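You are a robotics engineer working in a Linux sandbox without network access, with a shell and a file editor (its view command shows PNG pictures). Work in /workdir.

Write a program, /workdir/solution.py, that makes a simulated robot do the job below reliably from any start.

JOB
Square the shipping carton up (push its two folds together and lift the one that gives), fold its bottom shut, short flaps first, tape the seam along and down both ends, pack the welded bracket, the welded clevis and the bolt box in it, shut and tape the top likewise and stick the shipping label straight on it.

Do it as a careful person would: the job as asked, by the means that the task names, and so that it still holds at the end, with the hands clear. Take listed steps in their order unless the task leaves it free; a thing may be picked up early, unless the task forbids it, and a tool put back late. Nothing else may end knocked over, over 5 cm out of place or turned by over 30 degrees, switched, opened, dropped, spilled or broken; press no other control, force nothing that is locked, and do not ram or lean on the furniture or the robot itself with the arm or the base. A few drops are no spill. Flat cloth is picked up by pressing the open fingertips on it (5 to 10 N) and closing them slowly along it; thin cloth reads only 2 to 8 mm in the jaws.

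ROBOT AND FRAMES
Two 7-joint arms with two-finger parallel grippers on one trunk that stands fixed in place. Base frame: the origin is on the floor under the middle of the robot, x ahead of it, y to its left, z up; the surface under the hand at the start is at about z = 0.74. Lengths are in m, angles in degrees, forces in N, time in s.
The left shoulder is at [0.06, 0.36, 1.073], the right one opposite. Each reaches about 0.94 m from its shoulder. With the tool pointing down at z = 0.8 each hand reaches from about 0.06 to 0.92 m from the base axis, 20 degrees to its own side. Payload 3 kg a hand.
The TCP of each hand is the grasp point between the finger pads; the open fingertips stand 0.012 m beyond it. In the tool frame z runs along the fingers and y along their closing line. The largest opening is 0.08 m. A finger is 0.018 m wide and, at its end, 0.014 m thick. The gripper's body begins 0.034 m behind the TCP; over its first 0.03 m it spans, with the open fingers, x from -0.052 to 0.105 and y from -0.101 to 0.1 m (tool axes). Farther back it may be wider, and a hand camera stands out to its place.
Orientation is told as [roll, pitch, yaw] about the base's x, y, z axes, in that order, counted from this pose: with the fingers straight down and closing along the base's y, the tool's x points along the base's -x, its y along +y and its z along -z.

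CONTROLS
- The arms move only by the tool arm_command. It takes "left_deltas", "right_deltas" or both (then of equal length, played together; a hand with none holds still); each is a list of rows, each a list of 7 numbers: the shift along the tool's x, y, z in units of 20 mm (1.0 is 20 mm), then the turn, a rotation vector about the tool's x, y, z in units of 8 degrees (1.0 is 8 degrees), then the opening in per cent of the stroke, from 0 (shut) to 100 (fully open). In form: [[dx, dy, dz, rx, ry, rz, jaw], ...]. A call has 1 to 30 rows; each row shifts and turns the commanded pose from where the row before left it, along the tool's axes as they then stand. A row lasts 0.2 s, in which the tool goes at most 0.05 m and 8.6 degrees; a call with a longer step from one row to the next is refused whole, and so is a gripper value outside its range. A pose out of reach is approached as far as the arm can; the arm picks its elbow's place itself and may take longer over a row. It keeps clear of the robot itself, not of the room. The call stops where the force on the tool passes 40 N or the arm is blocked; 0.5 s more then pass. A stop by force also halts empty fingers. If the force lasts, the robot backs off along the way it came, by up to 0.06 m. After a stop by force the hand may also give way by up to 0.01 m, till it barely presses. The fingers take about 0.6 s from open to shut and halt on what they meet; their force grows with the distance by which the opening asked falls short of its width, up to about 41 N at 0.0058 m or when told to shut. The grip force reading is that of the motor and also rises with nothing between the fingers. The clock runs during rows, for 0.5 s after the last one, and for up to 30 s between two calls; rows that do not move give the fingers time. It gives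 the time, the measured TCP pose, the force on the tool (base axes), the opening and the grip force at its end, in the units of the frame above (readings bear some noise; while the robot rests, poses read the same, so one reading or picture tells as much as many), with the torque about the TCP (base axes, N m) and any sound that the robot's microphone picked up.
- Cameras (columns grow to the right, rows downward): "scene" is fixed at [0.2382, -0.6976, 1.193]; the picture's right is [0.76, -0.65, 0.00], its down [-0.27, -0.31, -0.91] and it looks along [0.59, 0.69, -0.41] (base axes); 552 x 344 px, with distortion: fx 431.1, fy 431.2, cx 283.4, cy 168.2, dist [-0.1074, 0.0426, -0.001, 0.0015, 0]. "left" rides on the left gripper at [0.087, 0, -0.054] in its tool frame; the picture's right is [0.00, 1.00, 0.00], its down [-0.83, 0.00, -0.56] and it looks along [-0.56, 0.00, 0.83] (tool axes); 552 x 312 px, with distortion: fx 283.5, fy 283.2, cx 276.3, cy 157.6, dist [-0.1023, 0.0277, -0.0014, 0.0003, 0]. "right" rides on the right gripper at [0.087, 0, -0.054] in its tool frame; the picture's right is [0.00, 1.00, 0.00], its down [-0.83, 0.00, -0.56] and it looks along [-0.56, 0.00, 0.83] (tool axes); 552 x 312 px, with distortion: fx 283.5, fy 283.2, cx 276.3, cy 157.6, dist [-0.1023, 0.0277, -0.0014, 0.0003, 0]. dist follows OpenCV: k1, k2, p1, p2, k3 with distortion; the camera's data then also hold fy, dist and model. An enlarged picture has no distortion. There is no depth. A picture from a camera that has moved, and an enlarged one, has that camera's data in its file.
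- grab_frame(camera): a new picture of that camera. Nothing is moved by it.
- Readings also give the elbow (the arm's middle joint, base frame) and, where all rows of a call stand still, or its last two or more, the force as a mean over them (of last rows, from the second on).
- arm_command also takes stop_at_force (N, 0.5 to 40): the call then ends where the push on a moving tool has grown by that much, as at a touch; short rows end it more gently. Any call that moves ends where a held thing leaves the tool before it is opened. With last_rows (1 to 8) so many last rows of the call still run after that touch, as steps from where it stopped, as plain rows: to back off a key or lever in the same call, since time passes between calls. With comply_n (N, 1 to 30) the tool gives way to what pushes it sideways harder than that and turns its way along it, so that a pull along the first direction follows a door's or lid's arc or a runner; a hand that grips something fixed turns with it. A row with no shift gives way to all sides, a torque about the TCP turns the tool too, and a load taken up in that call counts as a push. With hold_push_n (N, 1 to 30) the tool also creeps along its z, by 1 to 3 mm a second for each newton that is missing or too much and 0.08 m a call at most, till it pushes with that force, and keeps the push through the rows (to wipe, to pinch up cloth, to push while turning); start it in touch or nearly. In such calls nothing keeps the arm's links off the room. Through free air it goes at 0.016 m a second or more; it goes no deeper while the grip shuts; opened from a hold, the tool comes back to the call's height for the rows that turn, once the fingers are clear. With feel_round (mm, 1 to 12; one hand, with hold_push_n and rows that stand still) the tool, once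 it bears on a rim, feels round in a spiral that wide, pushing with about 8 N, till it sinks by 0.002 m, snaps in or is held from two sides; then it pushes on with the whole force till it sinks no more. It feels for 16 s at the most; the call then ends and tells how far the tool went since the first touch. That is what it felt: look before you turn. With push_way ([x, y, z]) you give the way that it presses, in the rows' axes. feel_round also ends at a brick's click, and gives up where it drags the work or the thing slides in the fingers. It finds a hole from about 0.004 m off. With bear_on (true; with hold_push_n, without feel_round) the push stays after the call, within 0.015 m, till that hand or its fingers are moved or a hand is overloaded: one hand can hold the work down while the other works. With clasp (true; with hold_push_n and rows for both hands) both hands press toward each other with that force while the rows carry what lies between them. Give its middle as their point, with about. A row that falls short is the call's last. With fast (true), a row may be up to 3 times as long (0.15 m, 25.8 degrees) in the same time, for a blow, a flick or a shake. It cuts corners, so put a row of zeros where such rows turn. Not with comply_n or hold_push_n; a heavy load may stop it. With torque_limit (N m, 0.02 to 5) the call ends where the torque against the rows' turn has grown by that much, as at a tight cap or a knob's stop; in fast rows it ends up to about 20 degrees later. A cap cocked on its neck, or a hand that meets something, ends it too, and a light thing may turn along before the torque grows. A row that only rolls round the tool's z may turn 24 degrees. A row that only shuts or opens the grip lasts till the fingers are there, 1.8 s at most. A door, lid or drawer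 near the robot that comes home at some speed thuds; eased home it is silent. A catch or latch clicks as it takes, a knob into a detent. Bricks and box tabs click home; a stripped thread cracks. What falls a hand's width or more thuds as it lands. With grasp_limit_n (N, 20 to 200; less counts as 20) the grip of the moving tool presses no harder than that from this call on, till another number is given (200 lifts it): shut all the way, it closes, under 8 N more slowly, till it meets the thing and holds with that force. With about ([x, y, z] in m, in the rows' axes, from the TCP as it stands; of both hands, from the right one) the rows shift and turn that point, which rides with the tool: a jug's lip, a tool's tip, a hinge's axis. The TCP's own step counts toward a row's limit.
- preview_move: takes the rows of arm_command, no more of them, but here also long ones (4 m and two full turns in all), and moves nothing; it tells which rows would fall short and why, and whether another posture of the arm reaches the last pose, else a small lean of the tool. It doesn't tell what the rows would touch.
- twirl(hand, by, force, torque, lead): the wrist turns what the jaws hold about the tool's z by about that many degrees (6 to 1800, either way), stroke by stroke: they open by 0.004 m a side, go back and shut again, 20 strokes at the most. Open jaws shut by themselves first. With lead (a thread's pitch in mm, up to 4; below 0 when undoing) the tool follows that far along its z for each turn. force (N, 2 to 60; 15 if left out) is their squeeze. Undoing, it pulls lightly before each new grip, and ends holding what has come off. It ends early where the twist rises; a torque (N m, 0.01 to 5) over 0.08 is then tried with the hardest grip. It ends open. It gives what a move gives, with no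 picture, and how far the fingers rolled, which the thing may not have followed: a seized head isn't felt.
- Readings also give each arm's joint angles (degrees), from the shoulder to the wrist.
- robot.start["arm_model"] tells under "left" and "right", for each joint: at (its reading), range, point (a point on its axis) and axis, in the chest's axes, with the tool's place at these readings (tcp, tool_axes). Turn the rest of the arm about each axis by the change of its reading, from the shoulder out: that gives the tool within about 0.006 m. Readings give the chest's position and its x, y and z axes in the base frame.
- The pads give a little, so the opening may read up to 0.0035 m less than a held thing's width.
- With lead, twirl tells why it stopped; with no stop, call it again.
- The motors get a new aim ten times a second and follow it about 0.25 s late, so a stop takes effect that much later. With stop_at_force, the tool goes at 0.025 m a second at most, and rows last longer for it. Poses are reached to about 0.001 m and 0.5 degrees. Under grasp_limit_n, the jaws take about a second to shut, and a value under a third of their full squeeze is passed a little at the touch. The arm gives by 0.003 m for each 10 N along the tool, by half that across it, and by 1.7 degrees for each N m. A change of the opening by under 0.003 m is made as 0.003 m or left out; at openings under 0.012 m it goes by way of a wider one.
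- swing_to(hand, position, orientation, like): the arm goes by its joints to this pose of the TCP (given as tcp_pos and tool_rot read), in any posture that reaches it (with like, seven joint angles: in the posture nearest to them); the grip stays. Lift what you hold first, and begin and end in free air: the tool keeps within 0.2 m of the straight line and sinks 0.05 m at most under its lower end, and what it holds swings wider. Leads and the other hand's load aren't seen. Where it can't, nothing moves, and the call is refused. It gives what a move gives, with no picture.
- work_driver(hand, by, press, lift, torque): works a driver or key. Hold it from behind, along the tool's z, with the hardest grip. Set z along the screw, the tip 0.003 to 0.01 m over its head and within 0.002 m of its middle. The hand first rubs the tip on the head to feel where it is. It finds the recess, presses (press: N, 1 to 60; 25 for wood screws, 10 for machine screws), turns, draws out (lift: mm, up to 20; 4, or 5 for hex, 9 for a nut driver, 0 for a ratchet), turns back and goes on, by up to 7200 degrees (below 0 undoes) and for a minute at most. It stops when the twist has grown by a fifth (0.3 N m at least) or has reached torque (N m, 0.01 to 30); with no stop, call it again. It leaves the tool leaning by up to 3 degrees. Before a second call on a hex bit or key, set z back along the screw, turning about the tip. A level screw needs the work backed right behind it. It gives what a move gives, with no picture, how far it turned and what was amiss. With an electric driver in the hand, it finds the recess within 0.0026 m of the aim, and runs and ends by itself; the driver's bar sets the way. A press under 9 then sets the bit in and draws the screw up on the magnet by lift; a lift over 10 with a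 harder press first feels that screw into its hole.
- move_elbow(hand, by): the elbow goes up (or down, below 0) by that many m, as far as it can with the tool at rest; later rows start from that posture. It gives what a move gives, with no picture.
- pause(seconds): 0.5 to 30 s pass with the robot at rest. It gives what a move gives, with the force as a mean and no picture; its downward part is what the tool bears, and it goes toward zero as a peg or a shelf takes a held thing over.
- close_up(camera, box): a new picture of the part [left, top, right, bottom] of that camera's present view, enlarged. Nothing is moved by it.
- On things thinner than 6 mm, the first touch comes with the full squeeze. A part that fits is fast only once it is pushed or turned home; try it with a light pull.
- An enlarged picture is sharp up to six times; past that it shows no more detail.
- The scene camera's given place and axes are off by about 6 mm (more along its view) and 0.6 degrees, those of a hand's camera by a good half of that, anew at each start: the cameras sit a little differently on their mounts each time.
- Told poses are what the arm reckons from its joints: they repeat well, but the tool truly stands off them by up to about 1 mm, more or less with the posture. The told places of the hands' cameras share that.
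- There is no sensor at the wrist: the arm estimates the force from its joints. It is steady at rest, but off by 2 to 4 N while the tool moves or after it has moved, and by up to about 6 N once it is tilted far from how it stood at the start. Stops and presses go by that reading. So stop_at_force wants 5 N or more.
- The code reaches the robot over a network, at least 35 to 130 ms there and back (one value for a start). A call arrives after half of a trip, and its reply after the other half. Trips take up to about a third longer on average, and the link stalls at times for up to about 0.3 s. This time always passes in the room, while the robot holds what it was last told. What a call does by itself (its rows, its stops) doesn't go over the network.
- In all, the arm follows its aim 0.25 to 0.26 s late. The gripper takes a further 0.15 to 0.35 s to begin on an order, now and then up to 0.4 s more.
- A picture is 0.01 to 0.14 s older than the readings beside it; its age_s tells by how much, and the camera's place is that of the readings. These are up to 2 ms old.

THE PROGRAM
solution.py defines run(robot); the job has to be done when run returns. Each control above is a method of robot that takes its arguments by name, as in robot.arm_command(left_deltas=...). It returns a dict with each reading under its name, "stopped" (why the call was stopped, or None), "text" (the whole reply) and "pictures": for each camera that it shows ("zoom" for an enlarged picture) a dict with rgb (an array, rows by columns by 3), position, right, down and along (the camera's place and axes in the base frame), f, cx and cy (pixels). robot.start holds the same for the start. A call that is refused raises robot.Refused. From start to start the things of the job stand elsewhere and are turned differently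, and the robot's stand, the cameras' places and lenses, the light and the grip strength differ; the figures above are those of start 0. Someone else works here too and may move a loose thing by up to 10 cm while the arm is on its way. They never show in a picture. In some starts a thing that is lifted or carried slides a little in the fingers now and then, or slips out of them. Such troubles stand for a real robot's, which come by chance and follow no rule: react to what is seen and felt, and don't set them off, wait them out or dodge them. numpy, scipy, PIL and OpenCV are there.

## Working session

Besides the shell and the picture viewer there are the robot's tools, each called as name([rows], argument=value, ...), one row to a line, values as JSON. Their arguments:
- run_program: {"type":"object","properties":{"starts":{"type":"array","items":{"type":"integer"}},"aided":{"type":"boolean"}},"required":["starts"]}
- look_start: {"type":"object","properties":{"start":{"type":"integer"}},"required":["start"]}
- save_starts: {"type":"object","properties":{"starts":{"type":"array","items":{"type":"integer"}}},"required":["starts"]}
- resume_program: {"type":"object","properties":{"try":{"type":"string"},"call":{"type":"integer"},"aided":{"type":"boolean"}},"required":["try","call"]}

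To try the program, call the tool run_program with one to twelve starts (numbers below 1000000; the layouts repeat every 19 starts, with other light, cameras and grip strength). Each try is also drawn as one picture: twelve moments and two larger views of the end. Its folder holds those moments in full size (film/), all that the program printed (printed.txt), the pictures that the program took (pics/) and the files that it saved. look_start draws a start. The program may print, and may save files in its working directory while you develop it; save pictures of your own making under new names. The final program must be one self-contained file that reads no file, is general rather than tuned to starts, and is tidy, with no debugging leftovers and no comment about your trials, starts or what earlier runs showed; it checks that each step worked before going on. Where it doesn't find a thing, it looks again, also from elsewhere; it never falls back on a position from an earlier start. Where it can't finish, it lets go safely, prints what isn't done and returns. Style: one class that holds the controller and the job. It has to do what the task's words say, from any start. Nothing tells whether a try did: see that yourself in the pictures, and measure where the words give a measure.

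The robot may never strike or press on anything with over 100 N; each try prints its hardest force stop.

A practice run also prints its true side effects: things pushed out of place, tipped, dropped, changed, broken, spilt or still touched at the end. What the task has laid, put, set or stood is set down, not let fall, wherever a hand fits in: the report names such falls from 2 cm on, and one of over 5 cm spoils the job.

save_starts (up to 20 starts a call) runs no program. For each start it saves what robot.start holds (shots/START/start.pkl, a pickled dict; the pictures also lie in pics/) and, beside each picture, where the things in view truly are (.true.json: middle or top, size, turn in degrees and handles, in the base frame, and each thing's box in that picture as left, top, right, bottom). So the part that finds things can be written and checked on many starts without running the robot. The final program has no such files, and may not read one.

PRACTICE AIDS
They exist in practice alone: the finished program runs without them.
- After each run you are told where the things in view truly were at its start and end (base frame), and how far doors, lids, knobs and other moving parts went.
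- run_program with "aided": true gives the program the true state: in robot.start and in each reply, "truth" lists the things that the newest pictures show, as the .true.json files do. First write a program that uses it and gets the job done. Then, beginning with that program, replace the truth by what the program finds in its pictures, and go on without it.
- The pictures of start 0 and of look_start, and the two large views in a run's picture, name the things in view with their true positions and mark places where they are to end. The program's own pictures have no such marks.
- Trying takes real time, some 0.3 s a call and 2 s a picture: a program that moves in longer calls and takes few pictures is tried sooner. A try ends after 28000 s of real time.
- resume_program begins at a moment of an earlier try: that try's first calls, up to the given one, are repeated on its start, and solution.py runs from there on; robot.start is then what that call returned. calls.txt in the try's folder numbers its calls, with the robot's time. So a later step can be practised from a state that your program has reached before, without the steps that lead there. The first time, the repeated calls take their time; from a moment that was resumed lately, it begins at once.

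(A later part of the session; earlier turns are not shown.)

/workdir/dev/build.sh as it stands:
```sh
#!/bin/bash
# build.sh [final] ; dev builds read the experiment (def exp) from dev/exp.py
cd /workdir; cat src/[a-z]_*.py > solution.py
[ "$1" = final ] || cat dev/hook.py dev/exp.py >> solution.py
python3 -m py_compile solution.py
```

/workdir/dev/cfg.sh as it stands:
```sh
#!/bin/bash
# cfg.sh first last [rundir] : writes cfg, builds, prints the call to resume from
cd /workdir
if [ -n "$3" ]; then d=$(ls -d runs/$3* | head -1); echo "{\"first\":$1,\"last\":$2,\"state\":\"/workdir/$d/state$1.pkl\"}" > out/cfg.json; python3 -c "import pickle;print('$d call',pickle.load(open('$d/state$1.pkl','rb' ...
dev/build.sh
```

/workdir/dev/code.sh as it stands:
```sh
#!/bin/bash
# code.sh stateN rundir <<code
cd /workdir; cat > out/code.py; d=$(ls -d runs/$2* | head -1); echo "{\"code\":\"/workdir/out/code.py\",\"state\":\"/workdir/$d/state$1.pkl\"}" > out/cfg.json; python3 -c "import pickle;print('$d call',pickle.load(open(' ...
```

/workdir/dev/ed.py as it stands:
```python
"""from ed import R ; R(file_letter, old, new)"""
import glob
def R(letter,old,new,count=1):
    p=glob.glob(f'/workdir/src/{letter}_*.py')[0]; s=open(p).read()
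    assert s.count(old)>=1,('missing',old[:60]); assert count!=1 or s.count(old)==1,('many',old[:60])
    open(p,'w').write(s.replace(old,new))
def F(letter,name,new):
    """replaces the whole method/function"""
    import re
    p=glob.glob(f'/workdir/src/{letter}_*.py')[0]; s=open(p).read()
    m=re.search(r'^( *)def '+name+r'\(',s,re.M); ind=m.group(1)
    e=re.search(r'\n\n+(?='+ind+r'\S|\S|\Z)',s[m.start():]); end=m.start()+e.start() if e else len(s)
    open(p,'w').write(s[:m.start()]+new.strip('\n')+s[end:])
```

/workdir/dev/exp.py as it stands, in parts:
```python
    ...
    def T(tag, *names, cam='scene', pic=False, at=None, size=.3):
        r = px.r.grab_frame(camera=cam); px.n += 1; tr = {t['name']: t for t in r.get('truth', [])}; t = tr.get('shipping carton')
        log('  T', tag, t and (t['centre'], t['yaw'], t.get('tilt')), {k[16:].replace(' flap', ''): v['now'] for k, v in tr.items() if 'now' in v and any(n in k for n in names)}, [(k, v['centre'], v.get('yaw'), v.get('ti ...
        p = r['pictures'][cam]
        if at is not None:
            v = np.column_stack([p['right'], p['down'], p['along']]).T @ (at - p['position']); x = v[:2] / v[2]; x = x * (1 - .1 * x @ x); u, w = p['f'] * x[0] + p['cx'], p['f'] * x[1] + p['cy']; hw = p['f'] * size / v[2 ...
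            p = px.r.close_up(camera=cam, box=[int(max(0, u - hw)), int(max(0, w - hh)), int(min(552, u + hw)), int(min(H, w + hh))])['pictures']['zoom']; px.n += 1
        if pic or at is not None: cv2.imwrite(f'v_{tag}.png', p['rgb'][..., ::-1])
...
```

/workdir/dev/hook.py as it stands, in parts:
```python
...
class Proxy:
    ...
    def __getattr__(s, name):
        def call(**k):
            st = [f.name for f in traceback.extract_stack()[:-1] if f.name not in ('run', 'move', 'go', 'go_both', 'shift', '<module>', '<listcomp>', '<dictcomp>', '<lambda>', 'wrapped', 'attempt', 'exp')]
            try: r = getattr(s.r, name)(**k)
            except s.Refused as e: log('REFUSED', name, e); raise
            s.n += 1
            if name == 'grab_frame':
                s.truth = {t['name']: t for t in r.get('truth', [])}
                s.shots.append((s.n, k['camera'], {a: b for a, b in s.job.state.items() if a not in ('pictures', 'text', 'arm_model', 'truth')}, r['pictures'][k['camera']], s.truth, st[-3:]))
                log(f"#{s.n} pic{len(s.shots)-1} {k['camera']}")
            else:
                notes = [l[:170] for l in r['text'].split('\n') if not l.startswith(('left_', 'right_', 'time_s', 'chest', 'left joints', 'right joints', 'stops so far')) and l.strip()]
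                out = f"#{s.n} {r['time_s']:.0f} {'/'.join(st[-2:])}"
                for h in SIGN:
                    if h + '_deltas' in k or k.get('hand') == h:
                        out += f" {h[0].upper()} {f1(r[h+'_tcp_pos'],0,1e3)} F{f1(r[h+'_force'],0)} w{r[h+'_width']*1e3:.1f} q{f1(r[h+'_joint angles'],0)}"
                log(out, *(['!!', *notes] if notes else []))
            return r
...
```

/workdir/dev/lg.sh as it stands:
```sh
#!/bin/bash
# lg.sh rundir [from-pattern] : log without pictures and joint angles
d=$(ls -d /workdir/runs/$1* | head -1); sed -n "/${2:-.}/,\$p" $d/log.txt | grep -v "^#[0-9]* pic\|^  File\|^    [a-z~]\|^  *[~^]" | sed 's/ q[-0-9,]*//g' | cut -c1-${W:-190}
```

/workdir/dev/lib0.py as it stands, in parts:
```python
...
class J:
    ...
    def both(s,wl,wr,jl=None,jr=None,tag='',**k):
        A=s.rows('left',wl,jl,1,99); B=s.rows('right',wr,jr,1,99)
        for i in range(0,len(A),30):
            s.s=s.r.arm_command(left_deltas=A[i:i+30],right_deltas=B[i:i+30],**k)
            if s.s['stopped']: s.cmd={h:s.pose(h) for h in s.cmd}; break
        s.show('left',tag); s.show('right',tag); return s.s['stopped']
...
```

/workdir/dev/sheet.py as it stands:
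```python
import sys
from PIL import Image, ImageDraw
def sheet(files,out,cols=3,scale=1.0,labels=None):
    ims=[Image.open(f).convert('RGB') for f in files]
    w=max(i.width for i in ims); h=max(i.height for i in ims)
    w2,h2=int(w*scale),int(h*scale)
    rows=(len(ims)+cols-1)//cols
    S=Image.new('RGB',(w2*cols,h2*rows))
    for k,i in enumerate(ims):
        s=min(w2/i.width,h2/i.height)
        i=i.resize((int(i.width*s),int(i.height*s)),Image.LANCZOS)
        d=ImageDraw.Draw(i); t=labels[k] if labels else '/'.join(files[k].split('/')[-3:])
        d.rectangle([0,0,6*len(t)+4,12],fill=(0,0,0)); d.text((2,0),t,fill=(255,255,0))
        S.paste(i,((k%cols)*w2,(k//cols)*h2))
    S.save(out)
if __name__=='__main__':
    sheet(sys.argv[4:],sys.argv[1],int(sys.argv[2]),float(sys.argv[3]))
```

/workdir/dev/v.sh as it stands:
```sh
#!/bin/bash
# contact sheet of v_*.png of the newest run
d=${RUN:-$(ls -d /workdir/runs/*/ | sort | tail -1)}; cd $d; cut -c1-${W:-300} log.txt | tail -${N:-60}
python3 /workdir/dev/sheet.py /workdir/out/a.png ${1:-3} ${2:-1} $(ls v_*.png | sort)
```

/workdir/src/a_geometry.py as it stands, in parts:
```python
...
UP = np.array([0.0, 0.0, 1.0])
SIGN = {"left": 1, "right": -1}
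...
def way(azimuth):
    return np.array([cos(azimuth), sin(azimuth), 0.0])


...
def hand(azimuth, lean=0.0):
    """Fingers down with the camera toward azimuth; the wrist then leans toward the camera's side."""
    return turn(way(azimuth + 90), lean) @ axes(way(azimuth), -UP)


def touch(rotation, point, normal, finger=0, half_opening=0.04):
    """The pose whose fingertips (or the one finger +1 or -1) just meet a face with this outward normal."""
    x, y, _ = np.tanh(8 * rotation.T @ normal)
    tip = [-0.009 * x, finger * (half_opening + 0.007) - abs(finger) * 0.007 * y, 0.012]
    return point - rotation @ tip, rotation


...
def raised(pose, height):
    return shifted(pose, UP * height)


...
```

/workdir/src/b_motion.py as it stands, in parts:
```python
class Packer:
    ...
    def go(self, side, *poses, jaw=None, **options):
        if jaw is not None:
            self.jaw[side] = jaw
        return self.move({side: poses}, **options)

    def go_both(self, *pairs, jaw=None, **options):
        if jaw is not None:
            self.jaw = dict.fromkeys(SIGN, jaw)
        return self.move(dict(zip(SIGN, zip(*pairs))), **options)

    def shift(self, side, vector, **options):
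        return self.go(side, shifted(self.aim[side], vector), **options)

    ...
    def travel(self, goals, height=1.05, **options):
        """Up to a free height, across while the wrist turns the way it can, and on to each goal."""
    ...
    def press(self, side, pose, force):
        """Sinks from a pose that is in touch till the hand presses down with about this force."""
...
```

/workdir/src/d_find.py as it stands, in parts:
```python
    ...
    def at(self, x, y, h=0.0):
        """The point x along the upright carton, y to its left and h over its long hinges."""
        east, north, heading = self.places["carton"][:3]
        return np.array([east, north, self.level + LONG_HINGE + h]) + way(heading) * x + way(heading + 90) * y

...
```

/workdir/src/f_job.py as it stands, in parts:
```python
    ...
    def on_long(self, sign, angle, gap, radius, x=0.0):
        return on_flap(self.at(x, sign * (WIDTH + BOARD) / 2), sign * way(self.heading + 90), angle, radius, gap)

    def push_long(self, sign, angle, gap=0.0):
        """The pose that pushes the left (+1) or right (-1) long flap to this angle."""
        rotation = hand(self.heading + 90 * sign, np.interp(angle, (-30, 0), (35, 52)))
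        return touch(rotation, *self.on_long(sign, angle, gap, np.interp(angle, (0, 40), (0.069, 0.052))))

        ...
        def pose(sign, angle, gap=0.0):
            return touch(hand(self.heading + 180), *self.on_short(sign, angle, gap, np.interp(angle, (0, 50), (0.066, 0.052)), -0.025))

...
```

```bash
cd /workdir; dev/v.sh 3 1 | sed 's/_run_module_as_main.//; s/ q[-0-9,]*//g'
```

```text
#101 193 _run_code/travel L 670,-59,1086 F0,0,-1 w79.5 R 641,-225,1047 F-1,1,0 w80.0
#102 194 _run_code L 667,-79,985 F-0,-2,-1 w79.5 R 641,-225,977 F1,-1,1 w80.0
#103 197 _run_code R 642,-225,910 F-0,-1,6 w80.0
  T a0 ([0.626, -0.255, 0.866], -10.0, 90) {'back bottom': -1.0, 'front bottom': -1.1, 'right bottom': 108.9, 'left bottom': 104.6} [] L [-0.1, -0.8, -0.4] R [-0.3, -1.2, 5.8]
#105 201 _run_code L 656,-141,958 F0,1,9 w79.5
  T a1 ([0.625, -0.262, 0.866], -10.0, 90) {'back bottom': 53.6, 'front bottom': -1.0, 'right bottom': 109.0, 'left bottom': 105.2} [] L [0.2, 1.0, 9.1] R [-0.3, -1.6, 2.3]
#108 203 _run_code L 655,-147,945 F0,0,7 w79.5 R 641,-225,1038 F1,-0,-1 w80.0
  T b4 ([0.626, -0.261, 0.866], -10.0, 90) {'back bottom': 73.5, 'right bottom': 89.3, 'front bottom': -1.0, 'left bottom': 87.9} [] L [0.0, 0.2, 7.4] R [0.9, -0.1, -0.6]
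#111 206 _run_code R 628,-296,986 F0,0,-0 w80.0
  T c0 ([0.625, -0.261, 0.866], -10.0, 90) {'back bottom': 75.0, 'front bottom': -1.0, 'right bottom': 89.3, 'left bottom': 88.1} [] L [1.3, 0.6, 5.2] R [0.4, 0.5, -0.1]
#113 209 _run_code R 636,-254,978 F-3,-6,4 w80.0
  T c1 ([0.626, -0.259, 0.866], -10.0, 90) {'back bottom': 75.4, 'front bottom': 22.6, 'right bottom': 89.3, 'left bottom': 88.1} [] L [1.0, 2.8, 3.8] R [-2.9, -5.5, 4.0]
#116 211 _run_code R 642,-228,967 F-3,-7,3 w80.0
  T c2 ([0.628, -0.251, 0.866], -10.0, 90) {'back bottom': 78.0, 'front bottom': 41.3, 'right bottom': 89.4, 'left bottom': 88.5} [] L [1.4, 3.5, 4.0] R [-3.1, -7.2, 3.4]
#118 213 _run_code R 644,-215,945 F2,-2,5 w80.0
  T c3 ([0.627, -0.253, 0.866], -10.0, 90) {'back bottom': 78.2, 'front bottom': 75.6, 'right bottom': 89.4, 'left bottom': 89.3} [] L [1.9, 0.0, 4.2] R [2.5, -2.5, 4.9]
#121 215 _run_code L 655,-147,933 F1,0,4 w79.5 R 644,-214,933 F2,-1,5 w80.0
  T c4 ([0.627, -0.253, 0.866], -10.0, 90) {'back bottom': 89.8, 'front bottom': 90.0, 'right bottom': 89.7, 'left bottom': 89.7} [] L [0.7, 0.1, 4.3] R [1.6, -0.6, 4.7]
#124 216 _run_code/grip R 643,-213,933 F-0,-1,5 w48.3
#125 217 _run_code/press R 643,-213,933 F-2,-1,9 w48.3
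  T c5 ([0.635, -0.254, 0.866], -10.0, 90) {'front bottom': 90.3, 'back bottom': 90.0, 'right bottom': 90.0, 'left bottom': 90.0} [] L [1.2, -0.2, 3.6] R [-1.7, -1.0, 9.2]
#127 219 _run_code L 662,-104,977 F-0,-0,-2 w79.5
#128 220 _run_code L 663,-98,999 F-0,0,-0 w0.0
  T d0 ([0.635, -0.254, 0.866], -10.0, 90) {'front bottom': 90.3, 'back bottom': 50.6, 'right bottom': 90.0, 'left bottom': 90.0} [] L [-0.3, 0.3, -0.3] R [-1.3, -1.1, 9.3]
#130 226 _run_code L 582,-153,937 F0,2,4 w0.0
  T d1 ([0.634, -0.256, 0.866], -10.0, 90) {'front bottom': 90.3, 'left bottom': 90.0, 'back bottom': 86.9, 'right bottom': 90.0} [] L [0.5, 2.4, 3.9] R [-1.1, -2.5, 8.9]
#133 228 _run_code L 577,-169,936 F1,3,4 w36.5
#134 229 _run_code/press L 577,-169,934 F1,2,7 w36.5
#135 229 _run_code/press L 577,-169,933 F0,3,8 w36.5
#136 230 _run_code/press L 577,-169,933 F0,4,11 w36.2
  T d2 ([0.634, -0.256, 0.866], -10.0, 90) {'front bottom': 90.3, 'left bottom': 90.0, 'back bottom': 90.3, 'right bottom': 90.0} [] L [0.2, 3.5, 11.1] R [-0.8, -2.9, 8.1]
#139 232 _run_code R 643,-233,1028 F1,-1,-2 w48.0
  T d3 ([0.634, -0.258, 0.866], -10.0, 90) {'left bottom': 90.0, 'front bottom': 90.3, 'back bottom': 90.3, 'right bottom': 90.0} [] L [0.3, 0.8, 10.9] R [0.8, -1.0, -2.5]
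```

View /workdir/out/a.png

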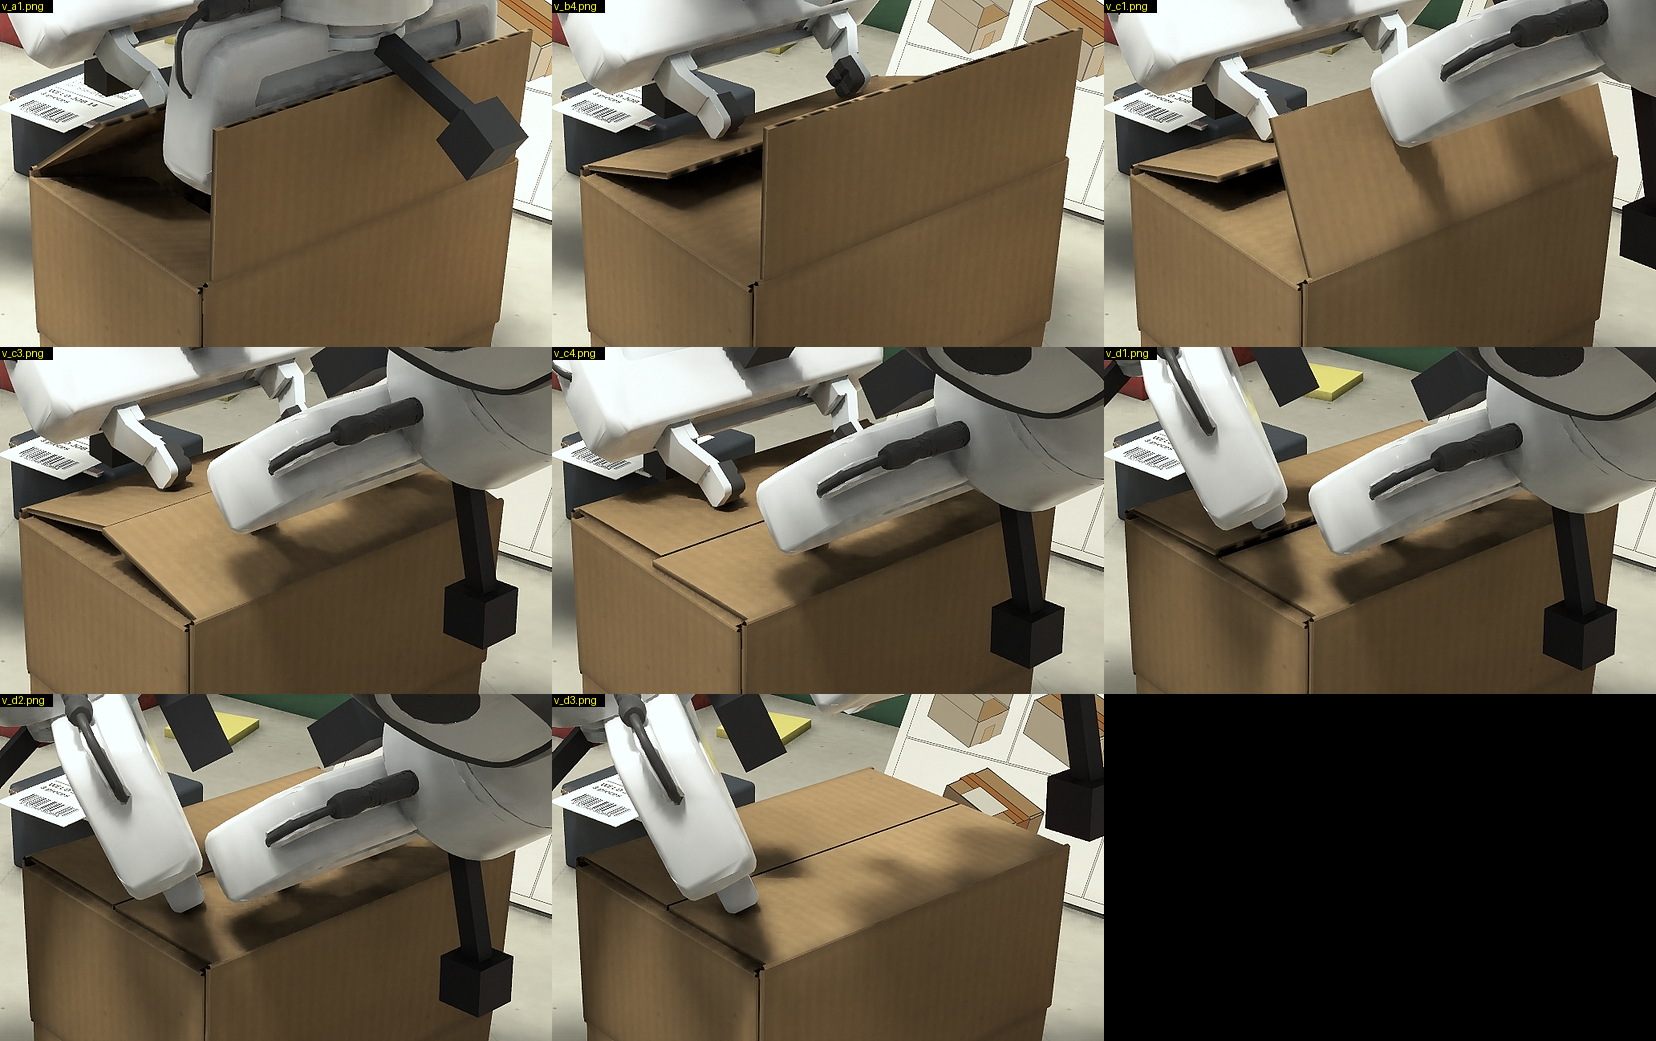

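```bash
cd /workdir/dev; python3 - <<'E'
from ed import *
R('f','np.interp(angle, (0, 40), (0.069, 0.052))))','np.interp(angle, (0, 55), (0.069, 0.047))))')
F('f','shut_longs','''
    def shut_longs(self, start):
        """Holds the short flaps down, folds the long ones over them and leaves the left hand holding both."""
        between = self.at(0, -0.046, -0.008), hand(self.heading - 90)
        self.jaw = dict.fromkeys(SIGN, 100)
        self.travel({"left": raised(self.push_long(1, start, 0.03), 0.1), "right": raised(between, 0.14)})
        self.go_both((self.push_long(1, start, 0.01), raised(between, 0.07)), step=0.02)
        self.go("right", between, step=0.008)
        self.go("left", *[self.push_long(1, angle) for angle in np.arange(start, 65, 4)])
        self.go_both(*[(self.push_long(1, 64 + 4 * k), raised(between, 0.033 * k)) for k in (1, 2, 3, 4)])
        self.go("right", raised(self.push_long(-1, start, 0.03), 0.1), self.push_long(-1, start, 0.02), step=0.025, jaw=60)
        self.go("right", *[self.push_long(-1, angle) for angle in np.arange(start, 81, 4)], step=0.008)
        self.go_both(*[(self.push_long(1, angle), self.push_long(-1, angle)) for angle in (85, 89, 93)])
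        self.press("right", self.push_long(-1, 93), 9)
        self.go("left", *[self.push_long(1, angle, 0.003) for angle in (80, 65, 50, 35, 18)])
        self.go("left", raised(self.push_long(1, 18, 0.01), 0.02), jaw=0)
        slanted = hand(self.heading + 150, 25)
        finger = np.sign(slanted[:, 1] @ way(self.heading + 90))
        self.go("left", *[touch(slanted, *self.on_long(1, angle, gap, 0.056, -0.07), finger, 0)
                          for angle, gap in [(18, 0.012), *((angle, 0) for angle in range(18, 89, 5))]])
        across = self.at(-0.075, 0, 0.002) - slanted @ [0.009, 0, 0.012], slanted
        self.go("left", raised(across, 0.001), jaw=45, step=0.005)
        self.press("left", across, 11)
        self.shift("right", [0, -0.02, 0.1], step=0.02)
''')
E
cd ..; dev/cfg.sh 2 8 049_start57
```

```text
runs/049_start57 call 79
```

resume_program(try="049_start57", call=79, aided=true)

```text
start 57: the program ran to its end; ended at 317 s after 77 calls; force stops 0; side effects: none; picture: runs/056_start57/film.png
truly, at the start (base frame, m): shipping carton middle [0.73, -0.075, 0.742], turned -90.0 degrees; welded bracket middle [0.712, 0.127, 0.759], turned -101.0 degrees; shipping carton inside top [0.685, -0.075, 0.818], turned -90.0 degrees; welded clevis middle [0.706, 0.284, 0.759], turned 32.0 degrees; bolt box middle [0.587, 0.106, 0.756], turned 147.0 degrees; shipping label middle [0.82, 0.14, 0.815], turned -90.0 degrees; shipping carton back bottom flap middle [0.641, -0.225, 0.751], turned to 0.0 degrees (shut 90.0, open 0.0); shipping carton front bottom flap middle [0.641, -0.075, 0.742], turned to 0.0 degrees (shut 90.0, open 0.0); shipping carton right bottom flap middle [0.645, -0.26, 0.744], turned to -0.0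 degrees (shut 90.0, open 0.0); shipping carton left bottom flap middle [0.645, -0.04, 0.748], turned to 0.0 degrees (shut 90.0, open 0.0); shipping carton back wall middle [0.73, -0.225, 0.751], turned to 178.0 degrees (shut 90.0, open 0.0); shipping carton right wall middle [0.73, -0.26, 0.744], turned to 2.0 degrees (shut 90.0, open 0.0); shipping carton left wall middle [0.73, -0.04, 0.748], turned to 2.0 degrees (shut 90.0, open 0.0); shipping carton back top flap middle [0.819, -0.225, 0.751], turned to 0.0 degrees (shut 90.0, open 0.0); shipping carton front top flap middle [0.819, -0.075, 0.742], turned to 0.0 degrees (shut 90.0, open 0.0); shipping carton left top flap middle [0.815, -0.04, 0.748], turned to 0.0 degrees (shut 90.0, open 0.0)
truly, at the end (base frame, m): shipping carton middle [0.647, -0.261, 0.866], turned -48.0 degrees; welded bracket middle [0.578, 0.45, 0.759], turned -160.0 degrees; shipping carton inside top [0.704, -0.21, 0.911], turned -48.0 degrees; welded clevis middle [0.706, 0.284, 0.759], turned 32.0 degrees; bolt box middle [0.58, 0.271, 0.756], turned -160.0 degrees; shipping label middle [0.82, 0.14, 0.815], turned -90.0 degrees; shipping carton front bottom flap middle [0.664, -0.246, 0.948], turned to 37.1 degrees (shut 90.0, open 0.0); shipping carton back bottom flap middle [0.738, -0.177, 0.941], turned to 50.7 degrees (shut 90.0, open 0.0); shipping carton left bottom flap middle [0.654, -0.154, 0.915], turned to 87.5 degrees (shut 90.0, open 0.0); shipping carton back wall middle [0.76, -0.157, 0.866], turned to 89.4 degrees (shut 90.0, open 0.0); shipping carton right bottom flap middle [0.753, -0.264, 0.916], turned to 86.5 degrees (shut 90.0, open 0.0); shipping carton left wall middle [0.629, -0.126, 0.866], turned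 to 90.6 degrees (shut 90.0, open 0.0); label feeder middle [0.846, 0.14, 0.777], turned -90.0 degrees; shipping carton front top flap middle [0.647, -0.262, 0.778], turned to -0.3 degrees (shut 90.0, open 0.0); shipping carton right wall middle [0.779, -0.292, 0.866], turned to 90.6 degrees (shut 90.0, open 0.0); shipping carton back top flap middle [0.76, -0.158, 0.778], turned to 1.0 degrees (shut 90.0, open 0.0)
truly, parts that move: shipping carton back bottom flap turns from 90 (shut) to 0 (open) degrees: 0 at the start, -0.9 to 90.3 on the way, 50.7 at the end; shipping carton front bottom flap turns from 90 (shut) to 0 (open) degrees: 0 at the start, -1.1 to 90.3 on the way, 37.1 at the end; shipping carton right bottom flap turns from 90 (shut) to 0 (open) degrees: -0 at the start, -0 to 118.4 on the way, 86.5 at the end; shipping carton left bottom flap turns from 90 (shut) to 0 (open) degrees: 0 at the start, 0 to 117.1 on the way, 87.5 at the end; shipping carton back wall turns from 90 (shut) to 0 (open) degrees: 178 at the start, 87.6 to 178 on the way, 89.4 at the end; shipping carton right wall turns from 90 (shut) to 0 (open) degrees: 2 at the start, 2 to 92.4 on the way, 90.6 at the end; shipping carton left wall turns from 90 (shut) to 0 (open) degrees: 2 at the start, 2 to 92.4 on the way, 90.6 at the end; shipping carton back top flap turns from 90 (shut) to 0 (open) degrees: 0 at the start, -1.6 to 7.1 on the way, 1 at the end
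RuntimeError: a pose is out of reach
```

```bash
cd /workdir; dev/lg.sh 056 shut_longs | tail -90
```

```text
#101 193 shut_longs/travel L 669,-58,1086 F1,-1,-1 w79.5 R 639,-225,1050 F-1,0,0 w80.0
#102 195 fold_bottom/shut_longs L 665,-78,985 F0,-0,0 w79.5 R 638,-226,980 F0,-0,1 w80.0
#103 197 fold_bottom/shut_longs R 639,-225,911 F1,0,6 w80.0
#104 201 fold_bottom/shut_longs L 655,-140,958 F-1,2,9 w79.5
#105 202 fold_bottom/shut_longs L 654,-146,946 F0,-0,7 w79.5 R 638,-226,1041 F1,-2,-1 w80.0
#106 206 fold_bottom/shut_longs R 626,-292,986 F1,0,-1 w48.0
#107 211 fold_bottom/shut_longs R 641,-215,945 F0,-3,5 w48.0
#108 212 fold_bottom/shut_longs L 653,-147,934 F1,1,5 w79.3 R 641,-214,934 F0,-1,6 w48.0
#109 213 shut_longs/press R 641,-214,934 F1,-1,8 w48.0
#110 214 fold_bottom/shut_longs L 660,-104,977 F0,-0,-1 w79.5
#111 216 fold_bottom/shut_longs L 662,-97,1000 F-0,-0,-2 w0.0
#112 221 fold_bottom/shut_longs L 582,-152,936 F1,2,3 w0.0
#113 223 fold_bottom/shut_longs L 576,-168,936 F-0,3,4 w36.5
#114 224 shut_longs/press L 576,-168,934 F-0,2,7 w36.5
#115 224 shut_longs/press L 576,-168,933 F-1,3,8 w36.5
#116 225 shut_longs/press L 576,-168,933 F-1,3,10 w36.5
#117 227 fold_bottom/shut_longs R 640,-233,1030 F0,0,-3 w48.0
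==== step 3 tape the bottom after call 117 {'carton': [0.648, -0.18, -10.067, 86.945], 'gun': [0.744, -0.456, 10.713], 'feeder': [0.82, 0.14, 0.139], 'bracket': [0.578, 0.45, 20.067], 'clevi
#118 229 look/travel R 679,-365,1134 F0,1,0 w48.0
#120 232 look/travel R 750,-381,1129 F0,1,-0 w48.0
  >> find_standing (90, 90, ['right']) [ 0.646  -0.1817 -9.4755 87.8968] [ 90.     101.6783  93.1748  92.2399] match 0.76
     truth [0.63, -0.258, 0.866] -10.0 90 {'left bottom': 89.7, 'left wall': 87.4, 'front bottom': 90.0, 'back bottom': 90.0, 'back wall': 92.6, 'right bottom': 89.7, 'left top': 0.0, 'front
#122 235 look/travel R 723,-473,940 F1,-1,-0 w48.0
  >> spot gun [ 0.7445 -0.4566  9.8886] match 0.73 truth ([0.744, -0.456, 0.769], 10.0, 0)
#124 240 take_gun/travel R 693,-482,829 F-0,-1,1 w80.0
#125 243 tape/take_gun R 693,-482,768 F1,-1,-0 w80.0
#126 244 take_gun/grip R 693,-482,769 F1,-1,-1 w22.0
#127 246 tape/take_gun R 693,-482,968 F1,-1,-6 w22.0
#128 251 tape/draw_tape R 831,-214,1139 F0,-2,-5 w22.0
#129 255 tape/draw_tape R 824,-212,1037 F5,0,-5 w22.7
#130 257 tape/draw_tape R 823,-212,1104 F2,-1,-4 w22.2
#131 260 tape/draw_tape R 821,-211,1113 F2,0,-6 w22.0
#132 264 tape/draw_tape R 678,-187,1121 F1,0,-5 w22.0
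#133 266 tape/draw_tape L 575,-169,958 F-1,-2,2 w36.2
#134 268 tape/draw_tape L 651,-128,960 F-6,4,-7 w78.8
#135 270 tape/draw_tape L 654,-128,938 F-4,2,9 w80.0
#136 270 draw_tape/press L 654,-128,938 F-7,5,12 w80.0
#137 271 draw_tape/press L 654,-128,937 F-4,3,13 w80.0
#138 272 draw_tape/press L 654,-128,937 F-4,3,14 w80.0
#139 277 tape/draw_tape R 503,-159,1119 F9,-2,-8 w26.2
#140 282 tape/draw_tape R 392,-140,1054 F2,-0,-4 w22.0
#141 283 tape/draw_tape R 406,-143,1054 F-0,-0,-7 w22.0
#142 284 tape/draw_tape R 407,-143,1014 F-1,1,-4 w22.0
#143 286 tape/draw_tape R 424,-146,1031 F-1,1,-6 w22.0
#144 287 tape/draw_tape R 444,-148,1045 F-5,2,-4 w22.0
#145 291 tape/draw_tape R 476,-154,1167 F1,-0,-5 w22.0
#146 292 tape/draw_tape L 653,-129,1009 F1,0,-1 w80.0
#147 296 tape/draw_tape R 578,-395,1030 F0,0,-4 w22.0
#148 300 tape/return_gun R 694,-483,788 F1,-0,-2 w22.0
#149 302 tape/return_gun R 694,-483,771 F1,-0,1 w22.0 !! stopped in row 1 (right hand): the force on the tool changed by as much as was asked; the commanded pose now lies on the row's line, 
#150 303 return_gun/grip R 693,-483,771 F1,-0,1 w80.0
#151 305 tape/return_gun R 693,-482,921 F0,-1,-1 w80.0
#152 309 look/travel L 612,4,1133 F-0,-1,1 w80.0 R 678,-366,1134 F1,-1,-0 w80.0
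  >> find_standing (90, 90) [  0.7033  -0.2096 -48.1224  91.8335] [81.6815 51.0469 72.5627 94.5649] match 0.82
     truth [0.647, -0.261, 0.866] -48.0 90 {'front bottom': 37.1, 'right bottom': 86.5, 'left bottom': 87.5, 'back bottom': 50.7, 'right wall': 90.6, 'left wall': 90.6, 'back wall': 89.4, 'f
==== step 4 turn the carton over after call 154 {'carton': [0.703, -0.21, -48.122, 91.833], 'gun': [0.744, -0.457, 9.889], 'feeder': [0.82, 0.14, 0.139], 'bracket': [0.578, 0.45, 20.067], 'c
#155 313 rest/travel L 497,420,1069 F0,0,1 w80.0 R 500,-420,1070 F1,1,0 w80.0
#156 317 flip/travel L 779,51,1054 F-0,-0,1 w48.0 R 531,-370,1055 F1,-1,-1 w48.0 !! left hand out of reach, approached as far as the arm can: row 12 (row 12: the arm is stretched; short by 0
Traceback (most recent call last):
RuntimeError: a pose is out of reach
```

```bash
cd /workdir; cut -c1-200 runs/035_start0/log.txt | head -40; echo; cut -c1-220 runs/044_start0/log.txt | sed -n '12,60p'; echo; tail -28 runs/035_start0/solution.py; sed -n '139,156p' dev/lib0.py
```

```text
cut41 207.7 at -124.5 -58.7 F -5.4 -2.0 T 1.38 L [-4.3, 1.8, 20.2] ['heard: snap'] [-18. -15.  35. 162. 125.  79. -11.]
cut33 209.5 at -128.4 -54.5 F -7.7 1.7 T 1.07 L [-3.7, 1.3, 19.5] [] [-18. -14.  33. 160. 123.  78.  -0.]
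cut25 211.1 at -133.9 -51.1 F -13.2 7.6 T 1.48 L [-3.0, 1.8, 19.6] [] [-19. -13.  31. 156. 120.  78.  10.]
cut15 212.9 at -135.1 -45.5 F -11.8 11.8 T 1.49 L [-3.1, 1.0, 19.4] [] [-20.  -9.  30. 151. 116.  77.  21.]
away 215.5 at -159.9 -58.4 F -1.6 -2.0 T 0.37 L [-3.6, 1.5, 19.4] [] [-19. -17.  34. 161. 124.  79.   8.]
away 219.9 at -169.4 51.4 F -0.5 -1.8 T 0.37 L [-4.1, 1.8, 20.1] [] [-19. -21.  27. 148. 114.  75.  50.]
away 223.7 at -49.0 82.1 F -0.5 -0.9 T 0.33 L [-4.6, 2.2, 20.7] [] [-22.  -3.  24. 127. 104.  73.  54.]
f3 232.6 [1.5, 1.6, -0.2] [-1.4, -2.8, -2.0]  REACH back bottom flap 90.3; left bottom flap 90.0; front bottom flap 90.2; right bottom flap 90.0; 
       [0.62, -0.247, 0.866] -20.0 90

       [0.645, -0.261, 0.792] 176.0 90
a6 590.5 [-2.2, 5.1, 9.2] [-0.3, -2.4, 8.6]   right top flap 90.0; front top flap 90.3; back top flap 90.3; left top flap 90.0; 
       [0.645, -0.261, 0.792] 176.0 90
a7 592.7 [-2.1, 5.1, 9.1] [-1.6, -2.2, -0.2]   right top flap 90.0; front top flap 90.3; back top flap 90.3; left top flap 90.0; 
       [0.645, -0.261, 0.792] 176.0 90
[ 0.6503 -0.1847  0.7905] -4.0
gun t=599.6 r p=695.0 -480.1 769.4 e=0.2 -0.1 0.4 r=-0 0 10 er=-0.2 0.3 0.3 F=-1.5 -0.1 -0.7 T=0.03 0.05 0.02 w=22.0 g=41.3 q=-16 43 6 103 -7 35 -16
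b t=606.4 r p=794.9 -293.8 1120.1 e=0.5 1.2 -0.6 r=88 85 -6 er=-0.2 -0.1 -0.0 F=-1.8 -2.6 -2.4 T=0.01 0.28 -0.29 w=22.0 g=40.2 q=-26 44 23 74 73 88 60
near 611.1 at 133.0 -70.9 F -2.1 -2.7 L [-1.9, 5.9, 9.2] [] [-13.  71.  22.  50.  71.  82.  73.]
touch 612.2 at 121.4 -69.4 F 5.0 -1.7 L [-2.6, 5.8, 9.6] ['heard: rip'] [-16.  64.  23.  61.  72.  80.  66.]
wall 613.7 at 120.9 -49.6 F 5.2 -1.9 L [-2.7, 5.8, 9.7] ['heard: rip, snap, rip'] [-16.  62.  23.  62.  72.  80.  68.]
wall 615.0 at 120.8 -24.9 F 4.7 -2.0 L [-2.5, 5.5, 9.6] [] [-16.  59.  24.  64.  72.  80.  69.]
wall 616.2 at 119.9 -0.9 F 5.4 -1.0 L [-3.0, 5.9, 10.0] ['heard: rip'] [-17.  57.  24.  64.  72.  80.  71.]
edge 618.6 at 113.3 9.5 F 0.5 0.2 L [-2.4, 5.3, 9.3] [] [-17.  56.  24.  65.  73.  80.  72.]
top 619.9 at 88.7 12.0 F 1.1 5.6 L [-2.2, 5.1, 9.4] ['heard: rip'] [-20.  50.  25.  76.  75.  79.  67.]
top 621.9 at 48.5 12.1 F -0.5 8.2 L [-2.3, 5.3, 9.5] ['heard: rip'] [-23.  40.  27.  91.  78.  78.  58.]
top 624.2 at -0.8 12.0 F 0.8 6.6 L [-1.4, 4.8, 8.7] ['heard: rip'] [-27.  30.  29. 108.  82.  79.  47.]
b1 624.2 [-1.4, 4.8, 8.7] [0.5, -4.0, 6.6]   right top flap 90.0; front top flap 90.3; back top flap 90.3; left top flap 90.0; 
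       [0.645, -0.262, 0.792] 176.0 90
b2 625.6 [-1.1, 2.4, 0.0] [0.4, -4.0, 7.0]   right top flap 90.0; front top flap 90.3; back top flap 90.3; left top flap 90.0; 
       [0.645, -0.262, 0.792] 176.0 90
b3 631.5 [-7.9, 3.5, 13.6] [-0.5, -2.7, 5.0]   back top flap 90.3; front top flap 90.3; right top flap 90.0; left top flap 90.0; 
       [0.645, -0.262, 0.792] 176.0 90
top 634.3 at -51.0 11.7 F 0.3 7.7 L [-7.0, 2.8, 13.4] ['heard: rip'] [-31.  16.  30. 125.  86.  83.  31.]
top 637.5 at -111.4 11.2 F -3.2 7.5 L [-6.6, 2.5, 13.5] ['heard: rip, rip'] [-32.   2.  30. 143.  90.  88.  16.]
edge 641.8 at -133.2 -19.0 F 0.6 -1.4 L [-7.9, 3.7, 15.0] [] [-31.  -2.  29. 160.  92.  90. -26.]
in 642.8 at -126.2 -22.7 F -7.5 0.4 L [-5.5, 2.1, 13.9] ['heard: rip'] [-31.   0.  29. 158.  91.  89. -24.]
down 644.3 at -125.0 -62.8 F -6.6 -0.8 L [-5.3, 2.0, 13.7] ['heard: rip, snap, rip'] [-30.  10.  28. 156.  89.  85. -30.]
cut41 645.9 at -125.9 -58.5 F -5.0 -2.4 L [-5.1, 1.9, 13.3] ['heard: snap'] [-30.   8.  28. 154.  89.  86. -21.]
cut33 647.3 at -129.8 -55.5 F -9.0 3.3 L [-4.9, 1.7, 13.1] [] [-30.   8.  28. 151.  89.  86.  -9.]
away 648.8 at -160.3 -48.3 F -0.3 -1.8 L [-5.3, 2.1, 13.5] [] [-30.   2.  28. 157.  91.  89. -11.]
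away 652.8 at -169.2 52.1 F -0.4 -1.5 L [-5.3, 2.0, 13.3] [] [-29.  -9.  26. 148.  93.  93.  31.]
c1 656.6 [-3.2, 2.2, 0.1] [-0.2, -3.6, -1.6]   back top flap 90.3; front top flap 90.3; right top flap 90.0; left top flap 90.0; 
       [0.646, -0.262, 0.792] 176.0 90
    {'name': 'shipping label', 'centre': [0.82, 0.14, 0.815], 'size': [0.076, 0.114, 0.0], 'yaw': -90.0, 'tilt': 0, 'foot_top_z': [0.814, 0.816]}
    {'name': 'label feeder', 'centre': [0.846, 0.14, 0.777], 'size': [0.12, 0.118, 0.075], 'yaw': -90.0, 'tilt': 0, 'foot_top_z': [0.74, 0.815]}

    rows=[]
    for p,R,jaw in way: rows+=j.rows(h,[(p,R)],jaw)
    j.s=j.r.arm_command(**{h+'_deltas':rows},**k)
    if j.s['stopped']: j.cmd[h]=j.pose(h)
def hold(B,th,x=-.07,r=.055,off=0,lean=25,cross=60):
    t=np.radians(th); R=hand(B.a+cross+90,lean); y=.073-r*np.sin(t)+.002*np.cos(t); h=r*np.cos(t)+.002*np.sin(t)+off
    half=min(.04,(y+.003)/np.sin(np.radians(cross)))
    return B.at(x,0,h)-R@np.array([.009,0,.012]),R,half/.04*100
def gunpush(B,x,h,gam,ang,F=8,pt=(-.195,-.0335)):
    n=np.array([np.cos(np.radians(ang)),np.sin(np.radians(ang))]); g=np.radians(gam); X=np.array([-np.sin(g),np.cos(g)]); Y=np.array([np.cos(g),np.sin(g)])
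    r=pt[0]*X+pt[1]*Y; rp=np.array([-r[1],r[0]]); d=(.00042*n+.022*rp*(rp@n))*F
    q=np.array([x,h])-d-r+(-.195*X-.0335*Y)
    return gunpose(B,q[0],q[1],gam)
def run(robot):
    j=J(robot); show=j.show; j.show=lambda *a:None
    B=Box([.645,-.177],-20,.866); B.c[2]-=.0015
    def go(W,tag='',**k):
        j.path('right',W,step=.008,**k); f=np.array(j.s['right_force']); p,R=j.pose('right'); r=p+R@[-.195,-.0335,0]-B.at(0,0,.002)
        j.log(tag,j.s['time_s'],'at %.1f %.1f'%(r@B.e1*1e3,r[2]*1e3),'F %.1f %.1f'%(f@B.e1,f[2]),'T %.2f'%(np.array(j.s['right_ft_torque'])@B.e2),'L',j.s['left_force'],[l for l in j.s['text'].split('\n') if 'heard' in l or 'stop' in l or 'reach' in l],np.round(j.s['right_joint angles']))
    G=lambda *a,**k:gunpush(B,*a,**k)
    j.cmd['right']=G(-.118,-.06,48,90,0)
    for g in(41,33,25,15):
        go([G(-.1135,-.035,g,180,6,pt=(-.1845,-.0085))],'cut%d'%g); j.zoom_at('scene',B.at(-.11,0,-.03),.2,'d%02d'%(60-g))
    go([G(-.16,-.06,25,180,0)],'away'); j.zoom_at('scene',B.at(-.11,0,-.02),.22,'e1')
    go([G(-.17,.05,0,180,0)],'away'); go([G(-.05,.08,0,180,0,)],'away'); j.by('right',-B.e2*.2)
    j.by('left',[0,0,.08])
    j.go('left',*j.look_pose(B.at(-.27,.05,.1),B.at(-.11,0,-.03),B.e2)); j.pic('left','f0'); j.zoom_at('left',B.at(-.11,0,-.02),.16,'f1')
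    j.go('left',*j.look_pose(B.at(0,.08,.25),B.at(0,0,0),B.e1)); j.pic('left','f2'); F(j,'f3')
def gunpose(B,x,h,gam,y=0):
    g=np.radians(gam); X=np.cos(g)*UP-np.sin(g)*B.e1; R=np.column_stack([X,np.cross(B.e2,X),B.e2])
    return B.at(x,y,h+.002)-R@np.array([-.195,-.0335,0]),R
def jawpath(j,h,way,**k):
    rows=[]
    for p,R,jaw in way: rows+=j.rows(h,[(p,R)],jaw)
    j.s=j.r.arm_command(**{h+'_deltas':rows},**k)
    if j.s['stopped']: j.cmd[h]=j.pose(h)
def hold(B,th,x=-.07,r=.055,off=0,lean=25,cross=60):
    t=np.radians(th); R=hand(B.a+cross+90,lean); y=.073-r*np.sin(t)+.002*np.cos(t); h=r*np.cos(t)+.002*np.sin(t)+off
    half=min(.04,(y+.003)/np.sin(np.radians(cross)))
    return B.at(x,0,h)-R@np.array([.009,0,.012]),R,half/.04*100
def gunpush(B,x,h,gam,ang,F=8,pt=(-.195,-.0335)):
    n=np.array([np.cos(np.radians(ang)),np.sin(np.radians(ang))]); g=np.radians(gam); X=np.array([-np.sin(g),np.cos(g)]); Y=np.array([np.cos(g),np.sin(g)])
    r=pt[0]*X+pt[1]*Y; rp=np.array([-r[1],r[0]]); d=(.00042*n+.022*rp*(rp@n))*F
    q=np.array([x,h])-d-r+(-.195*X-.0335*Y)
    return gunpose(B,q[0],q[1],gam)
def flipposes(c,a,phi,beta,gap):
```

View /workdir/runs/056_start57/film.png

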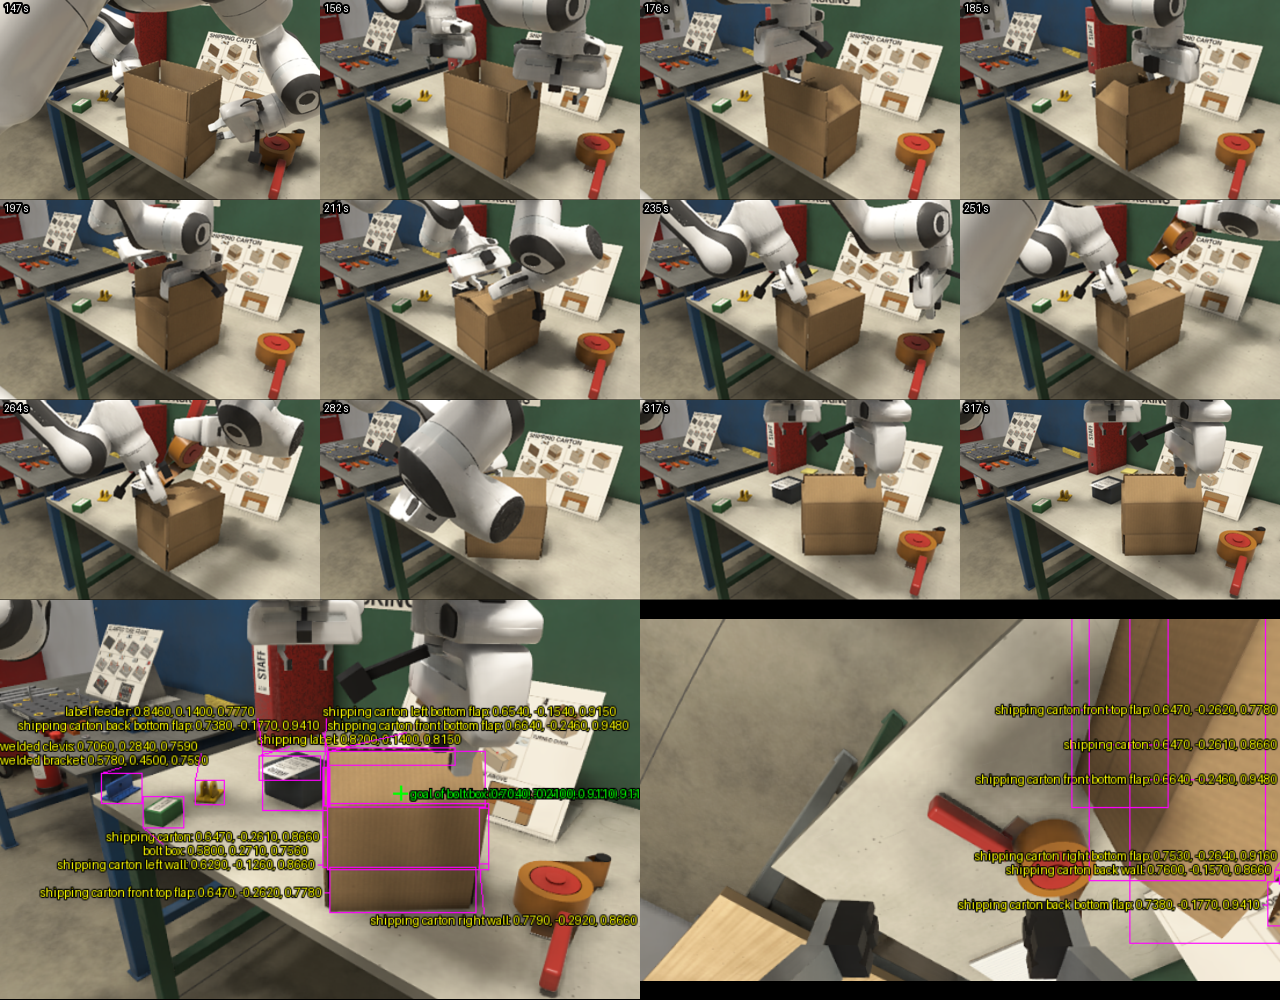

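```bash
cd /workdir; sed -i "s/st = \[f.name for f in traceback.extract_stack()\[:-1\] if f.name not in ('run',/st = [f.name for f in traceback.extract_stack()[:-1] if f.name not in ('_run_module_as_main', '_run_code', 'run',/" dev/hook.py; sed -i "s#cut -c1-\${W:-300} log.txt | tail#sed 's/ q[-0-9,]*//g' log.txt | cut -c1-\${W:-300} | tail#" dev/v.sh; cat dev/v.sh | tail -2; dev/code.sh 3 056_start57 <<'E'
px.n=127
self.places['carton']=np.array([0.646,-0.1817,-9.4755,87.9]); self.jaw['right']=0
self.aim={s:self.pose(s) for s in SIGN}
gun=self.gun_pose
self.go("right", (self.at(-0.03, -0.22) * [1, 1, 0] + UP * 1.03, gun(0, 0, 60)[1]), gun(0.135, 0.08, 5, y=-0.1), gun(0.14, 0.03, -5))
T('a0','bottom','wall','gun',at=self.at(.11,0,0))
self.go("right", gun(0.135, -0.03, -10), step=0.008)
T('a1','bottom','wall','gun',at=self.at(.11,0,0))
self.go("right", gun(0.135, -0.07, -10), step=0.008)
T('a2','bottom','wall','gun',at=self.at(.11,0,0))
self.go("right", gun(0.1235, -0.07, -10, 0, 8), step=0.008)
T('a3','bottom','wall','gun',at=self.at(.11,0,0))
self.go("right", gun(0.1235, -0.05, -10, 0, 8), step=0.008)
T('a4','bottom','wall','gun',at=self.at(.11,0,0))
self.go("right", gun(0.1235, -0.002, -10, 0, 8), step=0.008)
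T('a5','bottom','wall','gun',at=self.at(.11,0,0))
E
```

```text
d=${RUN:-$(ls -d /workdir/runs/*/ | sort | tail -1)}; cd $d; sed 's/ q[-0-9,]*//g' log.txt | cut -c1-${W:-300} | tail -${N:-60}
python3 /workdir/dev/sheet.py /workdir/out/a.png ${1:-3} ${2:-1} $(ls v_*.png | sort)
runs/056_start57 call 117
```

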